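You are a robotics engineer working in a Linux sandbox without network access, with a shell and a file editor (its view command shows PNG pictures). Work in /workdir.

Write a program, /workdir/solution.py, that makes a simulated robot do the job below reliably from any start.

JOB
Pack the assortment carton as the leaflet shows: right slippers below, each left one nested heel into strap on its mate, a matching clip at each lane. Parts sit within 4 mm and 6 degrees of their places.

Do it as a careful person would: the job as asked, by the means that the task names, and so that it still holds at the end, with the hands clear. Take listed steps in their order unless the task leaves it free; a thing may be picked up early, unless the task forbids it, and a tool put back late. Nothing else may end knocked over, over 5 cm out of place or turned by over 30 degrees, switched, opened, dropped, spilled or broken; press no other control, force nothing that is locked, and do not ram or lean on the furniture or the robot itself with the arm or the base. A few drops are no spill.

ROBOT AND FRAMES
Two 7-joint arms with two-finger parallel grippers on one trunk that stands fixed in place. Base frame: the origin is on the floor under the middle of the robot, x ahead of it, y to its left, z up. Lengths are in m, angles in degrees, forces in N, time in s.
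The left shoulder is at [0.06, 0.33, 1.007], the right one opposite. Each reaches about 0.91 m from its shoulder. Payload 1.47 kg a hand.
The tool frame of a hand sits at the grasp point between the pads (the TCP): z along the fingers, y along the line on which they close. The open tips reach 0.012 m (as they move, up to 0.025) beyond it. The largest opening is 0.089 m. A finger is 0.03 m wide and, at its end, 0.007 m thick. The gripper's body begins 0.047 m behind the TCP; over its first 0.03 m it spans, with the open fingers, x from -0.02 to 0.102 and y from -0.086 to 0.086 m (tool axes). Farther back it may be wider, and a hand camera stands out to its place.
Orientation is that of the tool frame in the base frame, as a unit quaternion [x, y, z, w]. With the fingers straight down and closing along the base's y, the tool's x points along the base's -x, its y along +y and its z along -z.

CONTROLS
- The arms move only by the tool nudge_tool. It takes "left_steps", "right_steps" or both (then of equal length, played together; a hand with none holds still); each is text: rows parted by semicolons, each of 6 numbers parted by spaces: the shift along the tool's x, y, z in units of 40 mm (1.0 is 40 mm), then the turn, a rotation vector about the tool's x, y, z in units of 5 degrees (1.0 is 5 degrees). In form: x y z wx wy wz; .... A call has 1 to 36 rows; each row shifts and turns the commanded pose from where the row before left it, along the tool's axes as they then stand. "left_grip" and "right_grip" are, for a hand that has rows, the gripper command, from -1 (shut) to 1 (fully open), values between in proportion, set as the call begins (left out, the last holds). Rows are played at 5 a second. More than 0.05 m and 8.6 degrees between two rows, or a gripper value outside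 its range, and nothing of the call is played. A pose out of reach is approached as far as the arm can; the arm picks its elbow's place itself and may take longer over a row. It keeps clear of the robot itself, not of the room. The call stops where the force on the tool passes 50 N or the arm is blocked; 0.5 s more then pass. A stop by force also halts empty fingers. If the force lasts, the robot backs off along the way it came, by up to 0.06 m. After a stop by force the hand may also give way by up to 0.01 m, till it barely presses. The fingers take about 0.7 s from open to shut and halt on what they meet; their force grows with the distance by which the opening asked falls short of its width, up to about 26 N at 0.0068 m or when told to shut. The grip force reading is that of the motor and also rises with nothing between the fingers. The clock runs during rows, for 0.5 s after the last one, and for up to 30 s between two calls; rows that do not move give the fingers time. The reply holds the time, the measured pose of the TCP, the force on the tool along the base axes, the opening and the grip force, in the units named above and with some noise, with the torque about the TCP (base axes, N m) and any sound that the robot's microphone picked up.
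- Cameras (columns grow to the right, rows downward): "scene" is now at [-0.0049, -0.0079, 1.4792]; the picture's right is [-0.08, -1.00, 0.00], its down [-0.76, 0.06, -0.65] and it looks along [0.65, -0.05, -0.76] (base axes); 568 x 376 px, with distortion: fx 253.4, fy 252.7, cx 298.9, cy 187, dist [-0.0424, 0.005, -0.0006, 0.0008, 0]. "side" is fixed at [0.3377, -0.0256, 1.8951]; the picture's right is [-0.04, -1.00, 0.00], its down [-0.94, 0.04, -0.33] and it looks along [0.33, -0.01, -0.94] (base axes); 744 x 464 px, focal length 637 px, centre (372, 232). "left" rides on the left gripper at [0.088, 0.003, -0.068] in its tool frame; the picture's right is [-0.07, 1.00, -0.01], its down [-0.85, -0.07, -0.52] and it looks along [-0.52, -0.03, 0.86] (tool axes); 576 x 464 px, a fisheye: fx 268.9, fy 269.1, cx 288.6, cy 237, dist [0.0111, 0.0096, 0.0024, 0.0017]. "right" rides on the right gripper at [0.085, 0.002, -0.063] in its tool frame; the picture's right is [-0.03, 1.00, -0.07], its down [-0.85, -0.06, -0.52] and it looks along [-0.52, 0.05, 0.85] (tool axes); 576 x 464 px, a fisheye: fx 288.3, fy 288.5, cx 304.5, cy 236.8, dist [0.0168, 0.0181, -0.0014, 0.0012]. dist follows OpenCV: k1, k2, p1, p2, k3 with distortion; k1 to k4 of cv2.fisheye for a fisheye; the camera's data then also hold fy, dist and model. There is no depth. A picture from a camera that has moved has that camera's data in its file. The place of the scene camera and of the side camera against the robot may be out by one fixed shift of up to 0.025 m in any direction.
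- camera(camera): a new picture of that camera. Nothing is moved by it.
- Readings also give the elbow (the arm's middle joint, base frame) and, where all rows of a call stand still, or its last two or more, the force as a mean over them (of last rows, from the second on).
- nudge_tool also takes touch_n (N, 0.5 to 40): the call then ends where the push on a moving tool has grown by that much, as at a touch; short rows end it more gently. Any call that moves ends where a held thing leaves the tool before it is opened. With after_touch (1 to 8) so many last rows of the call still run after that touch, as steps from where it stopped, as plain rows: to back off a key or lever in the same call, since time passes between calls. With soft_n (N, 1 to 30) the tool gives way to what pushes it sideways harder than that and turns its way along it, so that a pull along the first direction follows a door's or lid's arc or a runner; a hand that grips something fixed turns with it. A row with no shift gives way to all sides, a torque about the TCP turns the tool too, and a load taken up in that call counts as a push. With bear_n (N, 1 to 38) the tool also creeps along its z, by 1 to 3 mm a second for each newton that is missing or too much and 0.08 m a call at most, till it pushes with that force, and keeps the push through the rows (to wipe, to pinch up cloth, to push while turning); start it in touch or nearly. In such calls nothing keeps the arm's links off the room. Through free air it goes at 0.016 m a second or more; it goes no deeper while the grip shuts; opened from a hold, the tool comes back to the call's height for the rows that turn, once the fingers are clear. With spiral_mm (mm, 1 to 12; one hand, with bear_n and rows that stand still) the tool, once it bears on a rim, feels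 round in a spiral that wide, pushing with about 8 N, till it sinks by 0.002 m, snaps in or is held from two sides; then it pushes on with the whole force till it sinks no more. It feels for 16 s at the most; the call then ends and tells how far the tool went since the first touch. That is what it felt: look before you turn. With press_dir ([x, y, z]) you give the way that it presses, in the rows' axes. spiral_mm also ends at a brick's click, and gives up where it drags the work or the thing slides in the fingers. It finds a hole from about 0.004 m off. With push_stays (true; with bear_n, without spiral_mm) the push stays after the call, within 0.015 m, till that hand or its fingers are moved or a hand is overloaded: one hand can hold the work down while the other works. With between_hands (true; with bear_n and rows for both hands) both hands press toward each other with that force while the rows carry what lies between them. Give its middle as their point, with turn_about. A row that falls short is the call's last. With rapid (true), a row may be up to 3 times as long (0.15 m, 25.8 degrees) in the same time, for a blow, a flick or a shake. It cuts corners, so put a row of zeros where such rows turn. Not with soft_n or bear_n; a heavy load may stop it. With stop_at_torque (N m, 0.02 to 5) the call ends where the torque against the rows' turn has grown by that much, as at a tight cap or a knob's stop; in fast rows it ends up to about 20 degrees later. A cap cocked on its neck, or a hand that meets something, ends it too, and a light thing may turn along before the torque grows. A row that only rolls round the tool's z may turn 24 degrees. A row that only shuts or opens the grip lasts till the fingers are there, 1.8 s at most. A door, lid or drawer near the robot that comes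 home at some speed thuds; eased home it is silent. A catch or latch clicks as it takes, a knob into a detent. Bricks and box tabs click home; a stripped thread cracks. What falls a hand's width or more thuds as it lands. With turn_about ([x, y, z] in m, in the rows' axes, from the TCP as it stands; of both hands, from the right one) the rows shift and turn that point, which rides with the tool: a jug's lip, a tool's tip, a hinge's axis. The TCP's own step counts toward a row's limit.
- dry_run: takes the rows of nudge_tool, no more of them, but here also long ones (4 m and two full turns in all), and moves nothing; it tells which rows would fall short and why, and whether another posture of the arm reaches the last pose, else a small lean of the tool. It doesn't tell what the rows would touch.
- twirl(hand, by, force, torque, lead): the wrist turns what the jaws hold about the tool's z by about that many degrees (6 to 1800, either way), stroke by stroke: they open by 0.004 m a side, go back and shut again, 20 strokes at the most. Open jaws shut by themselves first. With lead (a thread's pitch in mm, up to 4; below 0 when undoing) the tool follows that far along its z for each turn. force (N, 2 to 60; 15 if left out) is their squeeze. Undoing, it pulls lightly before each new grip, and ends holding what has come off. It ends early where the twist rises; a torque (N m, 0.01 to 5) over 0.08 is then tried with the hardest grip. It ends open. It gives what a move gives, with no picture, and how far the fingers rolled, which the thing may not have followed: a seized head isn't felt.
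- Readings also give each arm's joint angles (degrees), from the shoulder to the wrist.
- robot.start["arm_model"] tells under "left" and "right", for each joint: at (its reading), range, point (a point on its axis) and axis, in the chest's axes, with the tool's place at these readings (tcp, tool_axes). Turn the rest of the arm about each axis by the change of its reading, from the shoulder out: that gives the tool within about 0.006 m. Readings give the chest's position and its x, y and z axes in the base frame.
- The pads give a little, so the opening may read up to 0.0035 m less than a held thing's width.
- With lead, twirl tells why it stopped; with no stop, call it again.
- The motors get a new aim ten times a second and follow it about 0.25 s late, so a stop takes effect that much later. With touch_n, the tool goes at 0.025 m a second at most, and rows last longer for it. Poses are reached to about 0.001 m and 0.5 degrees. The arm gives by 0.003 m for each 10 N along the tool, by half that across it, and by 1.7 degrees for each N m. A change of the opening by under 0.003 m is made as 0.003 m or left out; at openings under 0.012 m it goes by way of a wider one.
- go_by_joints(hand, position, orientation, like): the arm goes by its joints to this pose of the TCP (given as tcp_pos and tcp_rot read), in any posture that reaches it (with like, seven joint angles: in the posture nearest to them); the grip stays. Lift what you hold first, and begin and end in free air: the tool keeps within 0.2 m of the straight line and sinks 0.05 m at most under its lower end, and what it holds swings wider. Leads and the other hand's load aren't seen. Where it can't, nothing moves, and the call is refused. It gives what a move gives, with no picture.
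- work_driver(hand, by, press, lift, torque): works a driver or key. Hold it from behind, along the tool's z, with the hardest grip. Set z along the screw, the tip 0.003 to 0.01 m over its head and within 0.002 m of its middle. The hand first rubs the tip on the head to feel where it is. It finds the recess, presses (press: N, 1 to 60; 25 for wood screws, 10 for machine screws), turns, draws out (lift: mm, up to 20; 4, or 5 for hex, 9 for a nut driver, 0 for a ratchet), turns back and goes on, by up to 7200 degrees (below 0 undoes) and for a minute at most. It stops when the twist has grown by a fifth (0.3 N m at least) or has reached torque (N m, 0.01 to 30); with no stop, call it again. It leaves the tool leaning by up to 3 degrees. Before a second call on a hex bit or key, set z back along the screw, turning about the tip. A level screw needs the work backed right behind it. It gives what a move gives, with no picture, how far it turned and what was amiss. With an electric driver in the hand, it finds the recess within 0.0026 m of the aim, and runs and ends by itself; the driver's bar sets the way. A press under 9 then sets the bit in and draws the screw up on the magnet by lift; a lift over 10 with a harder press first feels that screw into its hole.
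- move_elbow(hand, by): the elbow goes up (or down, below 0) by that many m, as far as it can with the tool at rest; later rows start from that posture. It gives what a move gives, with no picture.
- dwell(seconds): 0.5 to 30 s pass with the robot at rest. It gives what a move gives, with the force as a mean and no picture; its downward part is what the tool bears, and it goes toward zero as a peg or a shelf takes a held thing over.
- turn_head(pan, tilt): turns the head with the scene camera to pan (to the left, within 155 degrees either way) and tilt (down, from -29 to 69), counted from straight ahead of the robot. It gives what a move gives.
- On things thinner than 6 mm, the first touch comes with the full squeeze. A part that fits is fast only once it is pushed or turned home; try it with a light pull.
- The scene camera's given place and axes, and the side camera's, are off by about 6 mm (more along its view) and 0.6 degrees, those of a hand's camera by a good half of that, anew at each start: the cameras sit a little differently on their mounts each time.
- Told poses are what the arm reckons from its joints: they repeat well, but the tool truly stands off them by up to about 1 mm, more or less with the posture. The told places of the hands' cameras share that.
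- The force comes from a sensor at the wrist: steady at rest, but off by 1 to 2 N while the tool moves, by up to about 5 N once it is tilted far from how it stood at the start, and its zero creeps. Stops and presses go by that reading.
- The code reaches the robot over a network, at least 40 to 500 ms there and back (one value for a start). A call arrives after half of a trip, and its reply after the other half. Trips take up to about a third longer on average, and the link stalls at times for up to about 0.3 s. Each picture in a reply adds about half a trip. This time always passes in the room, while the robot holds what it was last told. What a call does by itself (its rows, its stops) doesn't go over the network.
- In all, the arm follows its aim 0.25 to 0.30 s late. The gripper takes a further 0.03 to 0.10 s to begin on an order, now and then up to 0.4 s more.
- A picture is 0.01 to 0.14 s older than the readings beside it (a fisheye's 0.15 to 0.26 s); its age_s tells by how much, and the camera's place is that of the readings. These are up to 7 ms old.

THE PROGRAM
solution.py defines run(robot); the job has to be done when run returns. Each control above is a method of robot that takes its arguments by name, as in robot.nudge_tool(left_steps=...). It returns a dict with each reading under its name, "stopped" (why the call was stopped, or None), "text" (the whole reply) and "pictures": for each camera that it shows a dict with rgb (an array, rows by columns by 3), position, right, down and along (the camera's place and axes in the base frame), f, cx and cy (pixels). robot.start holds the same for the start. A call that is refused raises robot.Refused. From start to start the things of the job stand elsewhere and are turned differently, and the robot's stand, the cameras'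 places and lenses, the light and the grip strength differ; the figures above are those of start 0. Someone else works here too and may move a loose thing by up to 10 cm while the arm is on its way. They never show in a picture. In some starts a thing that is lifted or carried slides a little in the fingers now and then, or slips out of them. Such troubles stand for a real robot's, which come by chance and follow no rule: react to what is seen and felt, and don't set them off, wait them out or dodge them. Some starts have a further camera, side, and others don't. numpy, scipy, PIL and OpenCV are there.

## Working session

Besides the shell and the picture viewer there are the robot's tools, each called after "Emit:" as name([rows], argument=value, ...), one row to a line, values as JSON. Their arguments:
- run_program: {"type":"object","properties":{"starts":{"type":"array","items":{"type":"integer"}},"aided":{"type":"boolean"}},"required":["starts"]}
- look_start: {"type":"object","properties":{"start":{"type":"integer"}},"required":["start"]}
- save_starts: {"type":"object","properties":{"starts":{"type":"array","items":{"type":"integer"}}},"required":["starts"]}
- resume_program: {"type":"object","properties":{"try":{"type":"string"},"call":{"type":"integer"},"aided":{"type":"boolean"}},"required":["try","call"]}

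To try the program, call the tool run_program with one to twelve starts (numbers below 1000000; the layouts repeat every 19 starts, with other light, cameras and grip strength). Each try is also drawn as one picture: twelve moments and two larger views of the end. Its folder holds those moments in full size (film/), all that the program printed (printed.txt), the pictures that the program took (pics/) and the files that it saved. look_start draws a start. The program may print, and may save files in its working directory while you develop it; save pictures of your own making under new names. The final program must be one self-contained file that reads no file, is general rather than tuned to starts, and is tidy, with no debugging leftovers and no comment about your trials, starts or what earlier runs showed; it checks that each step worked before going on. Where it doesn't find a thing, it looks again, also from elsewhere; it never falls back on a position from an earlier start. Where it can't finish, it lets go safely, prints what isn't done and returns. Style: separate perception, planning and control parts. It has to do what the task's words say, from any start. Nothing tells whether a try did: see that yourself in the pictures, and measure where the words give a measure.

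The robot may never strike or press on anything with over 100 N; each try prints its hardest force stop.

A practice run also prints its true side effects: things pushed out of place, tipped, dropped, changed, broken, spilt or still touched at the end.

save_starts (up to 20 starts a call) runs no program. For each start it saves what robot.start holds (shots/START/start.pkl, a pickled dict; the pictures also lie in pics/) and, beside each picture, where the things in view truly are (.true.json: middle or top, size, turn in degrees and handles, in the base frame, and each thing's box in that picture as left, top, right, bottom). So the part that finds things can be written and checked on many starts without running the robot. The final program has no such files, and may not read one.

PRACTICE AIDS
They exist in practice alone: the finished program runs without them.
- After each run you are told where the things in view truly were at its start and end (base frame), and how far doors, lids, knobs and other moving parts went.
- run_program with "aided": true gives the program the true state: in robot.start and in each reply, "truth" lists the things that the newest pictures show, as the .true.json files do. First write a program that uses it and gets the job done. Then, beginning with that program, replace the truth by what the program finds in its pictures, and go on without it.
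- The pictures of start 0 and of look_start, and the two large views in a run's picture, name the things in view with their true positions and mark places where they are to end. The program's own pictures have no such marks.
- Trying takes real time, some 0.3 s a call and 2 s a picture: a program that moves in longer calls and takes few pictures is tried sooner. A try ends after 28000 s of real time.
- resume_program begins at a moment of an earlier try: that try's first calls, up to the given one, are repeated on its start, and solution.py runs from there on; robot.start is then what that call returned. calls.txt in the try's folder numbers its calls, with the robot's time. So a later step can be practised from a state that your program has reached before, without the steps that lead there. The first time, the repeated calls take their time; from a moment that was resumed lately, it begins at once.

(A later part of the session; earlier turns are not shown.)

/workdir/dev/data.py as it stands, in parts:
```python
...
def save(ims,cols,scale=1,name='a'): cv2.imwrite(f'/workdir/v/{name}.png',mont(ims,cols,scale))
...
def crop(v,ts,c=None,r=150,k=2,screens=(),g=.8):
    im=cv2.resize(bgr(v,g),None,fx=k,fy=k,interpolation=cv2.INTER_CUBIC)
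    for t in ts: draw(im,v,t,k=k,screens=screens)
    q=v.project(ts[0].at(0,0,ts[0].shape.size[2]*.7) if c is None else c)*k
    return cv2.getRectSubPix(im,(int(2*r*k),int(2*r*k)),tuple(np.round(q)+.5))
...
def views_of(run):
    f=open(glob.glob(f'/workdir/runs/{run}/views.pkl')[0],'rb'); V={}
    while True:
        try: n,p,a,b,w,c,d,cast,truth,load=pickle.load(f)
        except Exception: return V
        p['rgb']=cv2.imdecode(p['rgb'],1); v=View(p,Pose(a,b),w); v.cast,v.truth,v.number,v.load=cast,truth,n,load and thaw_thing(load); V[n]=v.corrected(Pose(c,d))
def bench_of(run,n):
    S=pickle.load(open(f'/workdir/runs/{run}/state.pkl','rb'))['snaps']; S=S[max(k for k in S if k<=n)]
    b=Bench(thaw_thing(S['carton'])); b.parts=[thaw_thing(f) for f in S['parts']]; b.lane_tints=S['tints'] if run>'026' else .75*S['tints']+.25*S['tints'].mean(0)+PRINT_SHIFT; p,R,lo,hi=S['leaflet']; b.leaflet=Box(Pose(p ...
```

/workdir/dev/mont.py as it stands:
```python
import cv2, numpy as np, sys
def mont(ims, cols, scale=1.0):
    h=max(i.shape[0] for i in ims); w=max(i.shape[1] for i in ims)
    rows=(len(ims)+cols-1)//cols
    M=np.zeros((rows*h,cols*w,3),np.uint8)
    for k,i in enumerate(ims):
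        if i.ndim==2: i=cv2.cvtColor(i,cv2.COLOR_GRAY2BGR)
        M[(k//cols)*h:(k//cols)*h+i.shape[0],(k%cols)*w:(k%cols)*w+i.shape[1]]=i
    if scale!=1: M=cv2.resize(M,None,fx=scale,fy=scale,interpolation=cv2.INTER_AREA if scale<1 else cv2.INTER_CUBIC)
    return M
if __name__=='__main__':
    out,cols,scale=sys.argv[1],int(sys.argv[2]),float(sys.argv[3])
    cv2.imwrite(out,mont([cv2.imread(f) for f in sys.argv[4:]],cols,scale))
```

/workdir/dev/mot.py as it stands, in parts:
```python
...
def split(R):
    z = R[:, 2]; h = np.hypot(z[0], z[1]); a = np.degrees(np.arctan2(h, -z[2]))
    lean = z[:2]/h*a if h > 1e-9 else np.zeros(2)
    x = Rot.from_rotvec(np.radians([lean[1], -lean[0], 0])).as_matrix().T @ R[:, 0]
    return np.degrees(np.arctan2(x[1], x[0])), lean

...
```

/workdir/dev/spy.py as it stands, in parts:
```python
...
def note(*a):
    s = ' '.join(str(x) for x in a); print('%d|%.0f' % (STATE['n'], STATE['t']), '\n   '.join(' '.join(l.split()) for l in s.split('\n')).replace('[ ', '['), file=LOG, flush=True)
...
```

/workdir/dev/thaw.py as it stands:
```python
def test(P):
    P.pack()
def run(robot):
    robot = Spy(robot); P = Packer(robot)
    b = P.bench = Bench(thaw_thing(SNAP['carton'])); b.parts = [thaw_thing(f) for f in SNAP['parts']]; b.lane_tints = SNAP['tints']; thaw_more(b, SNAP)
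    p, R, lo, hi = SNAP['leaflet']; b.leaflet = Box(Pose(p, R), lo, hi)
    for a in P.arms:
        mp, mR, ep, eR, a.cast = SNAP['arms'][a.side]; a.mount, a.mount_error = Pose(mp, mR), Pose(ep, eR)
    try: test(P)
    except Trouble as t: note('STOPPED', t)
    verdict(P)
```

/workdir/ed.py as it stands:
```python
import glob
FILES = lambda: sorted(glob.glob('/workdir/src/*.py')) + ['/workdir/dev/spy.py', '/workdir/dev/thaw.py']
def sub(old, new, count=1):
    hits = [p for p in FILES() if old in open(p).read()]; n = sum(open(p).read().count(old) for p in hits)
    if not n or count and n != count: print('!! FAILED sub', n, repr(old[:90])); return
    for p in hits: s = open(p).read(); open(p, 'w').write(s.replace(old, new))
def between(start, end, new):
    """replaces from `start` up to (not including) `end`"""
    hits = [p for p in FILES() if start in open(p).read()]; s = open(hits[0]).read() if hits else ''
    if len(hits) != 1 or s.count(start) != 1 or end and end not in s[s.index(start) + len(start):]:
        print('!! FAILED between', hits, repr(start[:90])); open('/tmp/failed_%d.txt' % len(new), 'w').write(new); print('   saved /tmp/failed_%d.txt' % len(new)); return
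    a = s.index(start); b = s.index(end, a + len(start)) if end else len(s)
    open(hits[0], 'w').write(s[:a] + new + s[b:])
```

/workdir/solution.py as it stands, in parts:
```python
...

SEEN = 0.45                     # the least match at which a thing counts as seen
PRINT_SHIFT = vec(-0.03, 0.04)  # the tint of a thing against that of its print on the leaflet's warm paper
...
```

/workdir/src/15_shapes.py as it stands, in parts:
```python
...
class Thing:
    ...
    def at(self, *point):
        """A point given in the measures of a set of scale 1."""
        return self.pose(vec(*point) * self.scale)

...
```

Emit:
run_program(starts=[112,113,114,115], aided=true)

```text
start 112: the program crashed; ended at 166 s after 75 calls; force stops 0; side effects: none; picture: runs/026_start112/film.png
truly, at the start (base frame, m): slotted end piece middle [0.683, -0.299, 0.758], turned -5.0 degrees; slotted end piece middle [0.682, -0.341, 0.758], turned -2.0 degrees; card divider middle [0.711, 0.133, 0.768], turned 167.0 degrees; card divider middle [0.705, 0.108, 0.768], turned 167.0 degrees; card divider middle [0.699, 0.082, 0.768], turned 167.0 degrees; small pink right-foot slipper middle [0.625, -0.525, 0.758], turned 162.0 degrees; small pink left-foot slipper middle [0.842, 0.273, 0.758], turned 6.0 degrees; pink size clip middle [0.572, -0.397, 0.747], turned 175.0 degrees; small green right-foot slipper middle [0.93, 0.251, 0.758], turned 14.0 degrees; small green left-foot slipper middle [0.524, -0.501, 0.758], turned 7.0 degrees; green size clip middle [0.676, -0.407, 0.747], turned 159.0 degrees; small blue right-foot slipper middle [0.608, 0.266, 0.758], turned -5.0 degrees; small blue left-foot slipper middle [0.713, -0.555, 0.758], turned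 -178.0 degrees; blue size clip middle [0.631, -0.383, 0.747], turned 171.0 degrees; small white right-foot slipper middle [0.886, -0.467, 0.758], turned -27.0 degrees; small white left-foot slipper middle [0.729, 0.257, 0.758], turned 14.0 degrees
truly, at the end (base frame, m): slotted end piece middle [0.729, -0.109, 0.762], turned -98.0 degrees; slotted end piece middle [0.682, -0.341, 0.758], turned -2.0 degrees; card divider middle [0.711, 0.133, 0.768], turned 167.0 degrees; card divider middle [0.705, 0.108, 0.768], turned 167.0 degrees; card divider middle [0.699, 0.082, 0.768], turned 167.0 degrees; small pink right-foot slipper middle [0.625, -0.525, 0.758], turned 162.0 degrees; small pink left-foot slipper middle [0.842, 0.273, 0.758], turned 6.0 degrees; pink size clip middle [0.572, -0.397, 0.747], turned 175.0 degrees; small green right-foot slipper middle [0.93, 0.251, 0.758], turned 14.0 degrees; small green left-foot slipper middle [0.524, -0.501, 0.758], turned 7.0 degrees; green size clip middle [0.676, -0.407, 0.747], turned 159.0 degrees; small blue right-foot slipper middle [0.608, 0.266, 0.758], turned -5.0 degrees; small blue left-foot slipper middle [0.713, -0.555, 0.758], turned -178.0 degrees; blue size clip middle [0.631, -0.383, 0.747], turned 171.0 degrees; small white right-foot slipper middle [0.886, -0.467, 0.758], turned -27.0 degrees; small white left-foot slipper middle [0.729, 0.257, 0.758], turned 14.0 degrees
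Traceback (most recent call last):
  File "solution.py", line 2068, in run
    packer.pack()
    ~~~~~~~~~~~^^
  File "solution.py", line 2051, in pack
    self.do_step(shape)
    ~~~~~~~~~~~~^^^^^^^
  File "solution.py", line 2034, in do_step
    self.work_on(place)
    ~~~~~~~~~~~~^^^^^^^
  File "solution.py", line 2001, in work_on
    self.advance(place, part)
    ~~~~~~~~~~~~^^^^^^^^^^^^^
  File "solution.py", line 1938, in advance
    self.check(arm, place, part)
    ~~~~~~~~~~^^^^^^^^^^^^^^^^^^
  File "solution.py", line 1950, in check
    self.follow(part, views, 5)
    ~~~~~~~~~~~^^^^^^^^^^^^^^^^
  File "solution.py", line 1605, in follow
    if not self.bench.track(part, views, radius):
           ~~~~~~~~~~~~~~~~^^^^^^^^^^^^^^^^^^^^^
  File "solution.py", line 874, in track
    if found.match < self.least_match(found):
                     ~~~~~~~~~~~~~~~~^^^^^^^
  File "solution.py", line 881, in least_match
    return FAINT if thing.shape.lit and not self.area_of(thing) else SEEN
           ^^^^^
NameError: name 'FAINT' is not defined

start 113: the program crashed; ended at 186 s after 71 calls; force stops 0; side effects: none; picture: runs/026_start113/film.png
truly, at the start (base frame, m): slotted end piece middle [0.721, -0.26, 0.758], turned -2.0 degrees; slotted end piece middle [0.647, -0.308, 0.758], turned -6.0 degrees; card divider middle [0.72, 0.181, 0.769], turned 169.0 degrees; card divider middle [0.715, 0.155, 0.769], turned 169.0 degrees; card divider middle [0.71, 0.129, 0.769], turned 169.0 degrees; small pink right-foot slipper middle [0.705, -0.496, 0.758], turned -176.0 degrees; small pink left-foot slipper middle [0.621, -0.444, 0.758], turned 174.0 degrees; pink size clip middle [0.534, -0.227, 0.748], turned -179.0 degrees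; small green right-foot slipper middle [0.579, 0.302, 0.758], turned 9.0 degrees; small green left-foot slipper middle [0.786, 0.289, 0.758], turned 155.0 degrees; green size clip middle [0.73, -0.366, 0.748], turned -9.0 degrees; small blue right-foot slipper middle [0.52, -0.498, 0.758], turned 10.0 degrees; small blue left-foot slipper middle [0.667, 0.304, 0.758], turned 168.0 degrees; blue size clip middle [0.562, -0.337, 0.748], turned 158.0 degrees; small white right-foot slipper middle [0.917, -0.412, 0.758], turned -46.0 degrees; small white left-foot slipper middle [0.92, 0.292, 0.758], turned -6.0 degrees
truly, at the end (base frame, m): slotted end piece middle [0.721, -0.26, 0.758], turned -2.0 degrees; slotted end piece middle [0.647, -0.308, 0.758], turned -6.0 degrees; card divider middle [0.72, 0.181, 0.769], turned 169.0 degrees; card divider middle [0.715, 0.155, 0.769], turned 169.0 degrees; card divider middle [0.71, 0.129, 0.769], turned 169.0 degrees; small pink right-foot slipper middle [0.705, -0.496, 0.758], turned -176.0 degrees; small pink left-foot slipper middle [0.621, -0.444, 0.758], turned 174.0 degrees; pink size clip middle [0.534, -0.227, 0.748], turned -179.0 degrees; small green right-foot slipper middle [0.579, 0.302, 0.758], turned 9.0 degrees; small green left-foot slipper middle [0.786, 0.289, 0.758], turned 155.0 degrees; green size clip middle [0.73, -0.366, 0.748], turned -9.0 degrees; small blue right-foot slipper middle [0.52, -0.498, 0.758], turned 10.0 degrees; small blue left-foot slipper middle [0.667, 0.304, 0.758], turned 168.0 degrees; blue size clip middle [0.562, -0.337, 0.748], turned 158.0 degrees; small white right-foot slipper middle [0.917, -0.412, 0.758], turned -46.0 degrees; small white left-foot slipper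 middle [0.92, 0.292, 0.758], turned -6.0 degrees
Traceback (most recent call last):
  File "solution.py", line 2068, in run
    packer.pack()
    ~~~~~~~~~~~^^
  File "solution.py", line 2051, in pack
    self.do_step(shape)
    ~~~~~~~~~~~~^^^^^^^
  File "solution.py", line 2034, in do_step
    self.work_on(place)
    ~~~~~~~~~~~~^^^^^^^
  File "solution.py", line 2003, in work_on
    self.look_for(place)
    ~~~~~~~~~~~~~^^^^^^^
  File "solution.py", line 1983, in look_for
    self.mishaps[place] += 3 * (not self.recover(bench.missing.pop(), attempt))
                                    ~~~~~~~~~~~~^^^^^^^^^^^^^^^^^^^^^^^^^^^^^^
  File "solution.py", line 1596, in recover
    return any(self.search(guess, 40 * attempt) for guess in [part] + grid)
  File "solution.py", line 1596, in <genexpr>
    return any(self.search(guess, 40 * attempt) for guess in [part] + grid)
               ~~~~~~~~~~~^^^^^^^^^^^^^^^^^^^^^
  File "solution.py", line 1585, in search
    for likely in distinct(bench.candidates(guess, views), 3, 50, 180):
                           ~~~~~~~~~~~~~~~~^^^^^^^^^^^^^^
  File "solution.py", line 902, in candidates
    return ranked(thing for thing in found if thing.match > FAINT and self.has_room(thing))
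  File "solution.py", line 571, in ranked
    return sorted(things, key=lambda thing: -thing.match)
  File "solution.py", line 902, in <genexpr>
    return ranked(thing for thing in found if thing.match > FAINT and self.has_room(thing))
                                                            ^^^^^
NameError: name 'FAINT' is not defined

start 114: the program crashed; ended at 161 s after 75 calls; force stops 0; side effects: none; picture: runs/026_start114/film.png
truly, at the start (base frame, m): slotted end piece middle [0.682, -0.245, 0.759], turned -1.0 degrees; slotted end piece middle [0.679, -0.291, 0.759], turned 3.0 degrees; card divider middle [0.717, 0.208, 0.77], turned 170.0 degrees; card divider middle [0.712, 0.182, 0.77], turned 170.0 degrees; card divider middle [0.707, 0.156, 0.77], turned 170.0 degrees; small pink right-foot slipper middle [0.841, 0.352, 0.759], turned 7.0 degrees; small pink left-foot slipper middle [0.743, 0.322, 0.759], turned 169.0 degrees; pink size clip middle [0.712, -0.343, 0.749], turned 15.0 degrees; small green right-foot slipper middle [0.831, -0.468, 0.759], turned 14.0 degrees; small green left-foot slipper middle [0.665, 0.34, 0.759], turned -1.0 degrees; green size clip middle [0.519, -0.34, 0.749], turned -4.0 degrees; small blue right-foot slipper middle [0.723, -0.505, 0.759], turned 178.0 degrees; small blue left-foot slipper middle [0.567, 0.353, 0.759], turned -17.0 degrees; blue size clip middle [0.767, -0.336, 0.749], turned 2.0 degrees; small white right-foot slipper middle [0.633, -0.444, 0.759], turned -12.0 degrees; small white left-foot slipper middle [0.538, -0.449, 0.759], turned -23.0 degrees
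truly, at the end (base frame, m): slotted end piece middle [0.706, -0.047, 0.763], turned -92.0 degrees; slotted end piece middle [0.679, -0.291, 0.759], turned 3.0 degrees; card divider middle [0.717, 0.208, 0.77], turned 170.0 degrees; card divider middle [0.712, 0.182, 0.77], turned 170.0 degrees; card divider middle [0.707, 0.156, 0.77], turned 170.0 degrees; small pink right-foot slipper middle [0.841, 0.352, 0.759], turned 7.0 degrees; small pink left-foot slipper middle [0.743, 0.322, 0.759], turned 169.0 degrees; pink size clip middle [0.712, -0.343, 0.749], turned 15.0 degrees; small green right-foot slipper middle [0.831, -0.468, 0.759], turned 14.0 degrees; small green left-foot slipper middle [0.665, 0.34, 0.759], turned -1.0 degrees; green size clip middle [0.519, -0.34, 0.749], turned -4.0 degrees; small blue right-foot slipper middle [0.723, -0.505, 0.759], turned 178.0 degrees; small blue left-foot slipper middle [0.567, 0.353, 0.759], turned -17.0 degrees; blue size clip middle [0.767, -0.336, 0.749], turned 2.0 degrees; small white right-foot slipper middle [0.633, -0.444, 0.759], turned -12.0 degrees; small white left-foot slipper middle [0.538, -0.449, 0.759], turned -23.0 degrees
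Traceback (most recent call last):
  File "solution.py", line 2068, in run
    packer.pack()
    ~~~~~~~~~~~^^
  File "solution.py", line 2051, in pack
    self.do_step(shape)
    ~~~~~~~~~~~~^^^^^^^
  File "solution.py", line 2034, in do_step
    self.work_on(place)
    ~~~~~~~~~~~~^^^^^^^
  File "solution.py", line 2001, in work_on
    self.advance(place, part)
    ~~~~~~~~~~~~^^^^^^^^^^^^^
  File "solution.py", line 1938, in advance
    self.check(arm, place, part)
    ~~~~~~~~~~^^^^^^^^^^^^^^^^^^
  File "solution.py", line 1950, in check
    self.follow(part, views, 5)
    ~~~~~~~~~~~^^^^^^^^^^^^^^^^
  File "solution.py", line 1605, in follow
    if not self.bench.track(part, views, radius):
           ~~~~~~~~~~~~~~~~^^^^^^^^^^^^^^^^^^^^^
  File "solution.py", line 874, in track
    if found.match < self.least_match(found):
                     ~~~~~~~~~~~~~~~~^^^^^^^
  File "solution.py", line 881, in least_match
    return FAINT if thing.shape.lit and not self.area_of(thing) else SEEN
           ^^^^^
NameError: name 'FAINT' is not defined

start 115: the program crashed; ended at 151 s after 71 calls; force stops 0; side effects: none; picture: runs/026_start115/film.png
truly, at the start (base frame, m): slotted end piece middle [0.679, -0.256, 0.758], turned -7.0 degrees; slotted end piece middle [0.637, -0.324, 0.758], turned -14.0 degrees; card divider middle [0.747, 0.161, 0.769], turned 173.0 degrees; card divider middle [0.744, 0.135, 0.769], turned 173.0 degrees; card divider middle [0.741, 0.109, 0.769], turned 173.0 degrees; small pink right-foot slipper middle [0.795, -0.506, 0.758], turned 138.0 degrees; small pink left-foot slipper middle [0.773, 0.315, 0.758], turned 174.0 degrees; pink size clip middle [0.616, -0.371, 0.748], turned 175.0 degrees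; small green right-foot slipper middle [0.873, 0.26, 0.758], turned -45.0 degrees; small green left-foot slipper middle [0.682, -0.48, 0.758], turned 8.0 degrees; green size clip middle [0.679, -0.375, 0.748], turned 143.0 degrees; small blue right-foot slipper middle [0.693, 0.35, 0.758], turned 6.0 degrees; small blue left-foot slipper middle [0.603, -0.472, 0.758], turned -178.0 degrees; blue size clip middle [0.871, -0.282, 0.748], turned 20.0 degrees; small white right-foot slipper middle [0.592, 0.278, 0.758], turned 175.0 degrees; small white left-foot slipper middle [0.521, -0.452, 0.758], turned 6.0 degrees
truly, at the end (base frame, m): slotted end piece middle [0.679, -0.27, 0.743], turned -2.0 degrees; slotted end piece middle [0.637, -0.324, 0.758], turned -14.0 degrees; card divider middle [0.747, 0.161, 0.769], turned 173.0 degrees; card divider middle [0.744, 0.135, 0.769], turned 173.0 degrees; card divider middle [0.741, 0.109, 0.769], turned 173.0 degrees; small pink right-foot slipper middle [0.795, -0.506, 0.758], turned 138.0 degrees; small pink left-foot slipper middle [0.773, 0.315, 0.758], turned 174.0 degrees; pink size clip middle [0.616, -0.371, 0.748], turned 175.0 degrees; small green right-foot slipper middle [0.873, 0.26, 0.758], turned -45.0 degrees; small green left-foot slipper middle [0.682, -0.48, 0.758], turned 8.0 degrees; green size clip middle [0.679, -0.375, 0.748], turned 143.0 degrees; small blue right-foot slipper middle [0.693, 0.35, 0.758], turned 6.0 degrees; small blue left-foot slipper middle [0.603, -0.472, 0.758], turned -178.0 degrees; blue size clip middle [0.871, -0.282, 0.748], turned 20.0 degrees; small white right-foot slipper middle [0.592, 0.278, 0.758], turned 175.0 degrees; small white left-foot slipper middle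 [0.521, -0.452, 0.758], turned 6.0 degrees
Traceback (most recent call last):
  File "solution.py", line 2068, in run
    packer.pack()
    ~~~~~~~~~~~^^
  File "solution.py", line 2051, in pack
    self.do_step(shape)
    ~~~~~~~~~~~~^^^^^^^
  File "solution.py", line 2034, in do_step
    self.work_on(place)
    ~~~~~~~~~~~~^^^^^^^
  File "solution.py", line 2003, in work_on
    self.look_for(place)
    ~~~~~~~~~~~~~^^^^^^^
  File "solution.py", line 1983, in look_for
    self.mishaps[place] += 3 * (not self.recover(bench.missing.pop(), attempt))
                                    ~~~~~~~~~~~~^^^^^^^^^^^^^^^^^^^^^^^^^^^^^^
  File "solution.py", line 1596, in recover
    return any(self.search(guess, 40 * attempt) for guess in [part] + grid)
  File "solution.py", line 1596, in <genexpr>
    return any(self.search(guess, 40 * attempt) for guess in [part] + grid)
               ~~~~~~~~~~~^^^^^^^^^^^^^^^^^^^^^
  File "solution.py", line 1585, in search
    for likely in distinct(bench.candidates(guess, views), 3, 50, 180):
                           ~~~~~~~~~~~~~~~~^^^^^^^^^^^^^^
  File "solution.py", line 902, in candidates
    return ranked(thing for thing in found if thing.match > FAINT and self.has_room(thing))
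  File "solution.py", line 571, in ranked
    return sorted(things, key=lambda thing: -thing.match)
  File "solution.py", line 902, in <genexpr>
    return ranked(thing for thing in found if thing.match > FAINT and self.has_room(thing))
                                                            ^^^^^
NameError: name 'FAINT' is not defined
```

```bash
cd /workdir && cat > dev/lint.py <<'E'
import ast,sys,builtins,symtable,re,collections
import numpy as np, cv2, itertools, functools, copy, contextlib, pickle, time
from scipy import fft
from scipy.spatial.transform import Rotation
src=open('/workdir/solution.py').read(); top=symtable.symtable(src,'s','exec'); tree=ast.parse(src)
known={s.get_name() for s in top.get_symbols() if s.is_assigned() or s.is_imported() or s.is_namespace()}|set(dir(builtins))
def walk(t):
    for s in t.get_symbols():
        if s.is_global() and s.is_referenced() and s.get_name() not in known: print('UNDEFINED',s.get_name(),'in',t.get_name())
        if t.get_type()=='function' and s.is_assigned() and not s.is_referenced() and s.is_local() and s.get_name()!='_' and not s.is_parameter() and not any(s.get_name() in c.get_identifiers() for c in t.get_children()) and sys.argv[1:]: print('unused local',s.get_name(),'in',t.get_name())
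    for c in t.get_children(): walk(c)
walk(top)
attrs={n.attr for n in ast.walk(tree) if isinstance(n,ast.Attribute) and isinstance(n.ctx,ast.Store)}|{n.name for n in ast.walk(tree) if isinstance(n,ast.FunctionDef)}
for m in re.findall(r"namedtuple\('\w+', '([^']*)'",src): attrs|=set(m.split())
for o in (np,np.ndarray,np.linalg,np.random,np.random.Generator,cv2,itertools,functools,copy,contextlib,pickle,time,fft,Rotation,list,dict,str,set,collections,collections.Counter,sys,sys.stdout): attrs|=set(dir(o))
attrs|=set('_replace Refused camera dwell nudge_tool go_by_joints b64decode format_exc'.split())
for n in ast.walk(tree):
    if isinstance(n,ast.Attribute) and n.attr not in attrs: print('ATTRIBUTE',n.attr,n.lineno)
defs=collections.defaultdict(list)
for n in ast.walk(tree):
    if isinstance(n,ast.FunctionDef): a=[x.arg for x in n.args.args if x.arg not in('self','s')]; defs[n.name].append((len(a)-len(n.args.defaults),99 if n.args.vararg or n.args.kwarg else len(a)))
for n in ast.walk(tree):
    if isinstance(n,ast.Call) and not any(isinstance(a,ast.Starred) for a in n.args):
        f=getattr(n.func,'attr',getattr(n.func,'id',None)); k=len(n.args)+len(n.keywords)
        if f in defs and not any(a<=k<=b for a,b in defs[f]): print('ARGS',f,n.lineno)
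if sys.argv[1:]:
    for name in list(defs)+[k for k in known if k.isupper()]:
        if len(re.findall(r'\b%s\b'%name,src))<2 and not name.startswith('__') and name!='run': print('unused',name)
    for i,l in enumerate(src.split('\n')):
        if len(l)>120: print('long',i+1,l.strip()[:60])
E
python - <<'E'
import sys; sys.path.insert(0,'/workdir')
from ed import *
sub('''SEEN = 0.45                     # the least match at which a thing counts as seen''','''SEEN, FAINT = 0.45, 0.33        # the least matches at which a thing counts as seen, and as possibly seen''')
open('/workdir/dev/guard.py','w').write('''
_run = run
def run(robot):
    try: _run(robot)
    except Exception: note('CRASH Error', '\\n'.join(l for l in __import__('traceback').format_exc().split('\\n')[-12:] if '^^' not in l))
''')
E
cat > build <<'E'
#!/bin/bash
# ./build dev [extra files] | final
cd /workdir
if [ "$1" = final ]; then cat src/*.py | grep -v '#dev$' > solution.py; python dev/lint.py all; else cat src/*.py dev/spy.py $2 dev/guard.py > solution.py; python dev/lint.py; fi
wc -l solution.py
E
./build final; ./build dev dev/sab.py; tail -n 12 runs/026_start115/log.txt | cut -c1-150; tail -n 8 runs/026_start112/log.txt | cut -c1-150
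```

```text
unused local squash in squashed
unused local thickness in end_piece_shape
unused local height in end_piece_shape
unused local outline in slipper_shape
unused local inward in slipper_shape
unused local shares in stencil
unused local index in stencil
unused local swings in find_in_any_pose
unused local z in slot_darkness
unused local height in tints_of
unused local spots in tints_of
unused local panel in read_leaflet
unused local hand in fit_held
unused local share in fit_held
unused local end in packing_list
unused local height in plate_grasps
unused local rise in plate_grasps
unused local room in pinches_for
unused local low in clearance
unused local pose in landings
unused local rim in sole_gap
unused local sole in sole_gap
unused local mount_error in calibrate
unused local arm in survey
unused local dx in survey
unused local dy in survey
ARGS inverse 105
ARGS inverse 453
ARGS inverse 806
ARGS inverse 1623
ARGS circle 379
ARGS inverse 1735
ARGS inverse 307
ARGS inverse 656
ARGS inverse 695
ARGS inverse 1723
long 1319 grasps = [grasp for grasp in pinches if hands_apart(grasp, o
2046 solution.py
ARGS inverse 105
ARGS inverse 453
ARGS inverse 806
ARGS inverse 1477
ARGS inverse 1636
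ARGS circle 379
ARGS inverse 1434
ARGS inverse 1446
ARGS inverse 1750
ARGS inverse 307
ARGS inverse 656
ARGS inverse 695
ARGS inverse 1738
2159 solution.py
   divider 0.64 [741. 110. 740.] T[-0.2 0.9 0.7] y-0.4 t0
55|108 == far end piece
55|108 carry right put_end_piece lean 0 w15 gcost 5 cost 25 [34. 0. 4.] -65 t0
58|126 track piece 0.91 [0. 0.5 -0. ] t0 T[-0.8 -1.2 0.2] y0.0 t0
61|133 grip w14.7/28 [15. 42. -10. 88. 8. 50. 9.] twist -14 slack 100
63|136 SABOTAGE piece [684. -237. 864.]
65|139 TROUBLE the part has slipped out of the fingers
65|139 == far end piece
71|150 cands piece
   0.67 [14. -204. 12.] t115X T[-1. -3.3 1.7] y-0.1 t90
   0.55 [13. -202. 11.] t117X T[0.1 -3.8 -0.2] y179.9 t90
   0.45 [9. -158. 23.] t129 T[1.2 17.5 45.1] y-0.1 t90
55|112 == far end piece
55|112 carry right put_end_piece lean 0 w15 gcost 5 cost 27 [20. 0. 4.] -65 t0
58|130 track piece 0.92 [0.4 -0.3 -0. ] t0 T[0.1 -0.1 0.6] y0.1 t0
61|138 grip w14.8/29 [13. 43. -13. 87. 11. 51. 1.] twist -8 slack 101
64|144 load piece w14.8/28 assumed T[0.2 0.1 0.2] y0.5 t0 own t0
64|144 carton 0.91 [-0.4 -0.3 0. ] -0.10
75|166 carton 0.89 [0.2 0.3 -0.1] 0.07
75|166 track piece 0.77 [-0.2 0.5 -0.1] t0 T[-0.2 -0.1 0.7] y-0.1 t0
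```

```bash
cd /workdir && sed -i "s/if f in defs and not/if f in defs and f not in ('inverse','circle') and not/; /unused local/d" dev/lint.py && python - <<'E'
import sys; sys.path.insert(0,'/workdir/dev')
from data import *
V=views_of('026_start115'); b=bench_of('026_start115',71); ks=sorted(V)[-3:]
c=b.carton.at(14,-204,8)
save([crop(V[k],[],c,150,1.4) for k in ks],3)
E
```

```text
(no output)
```

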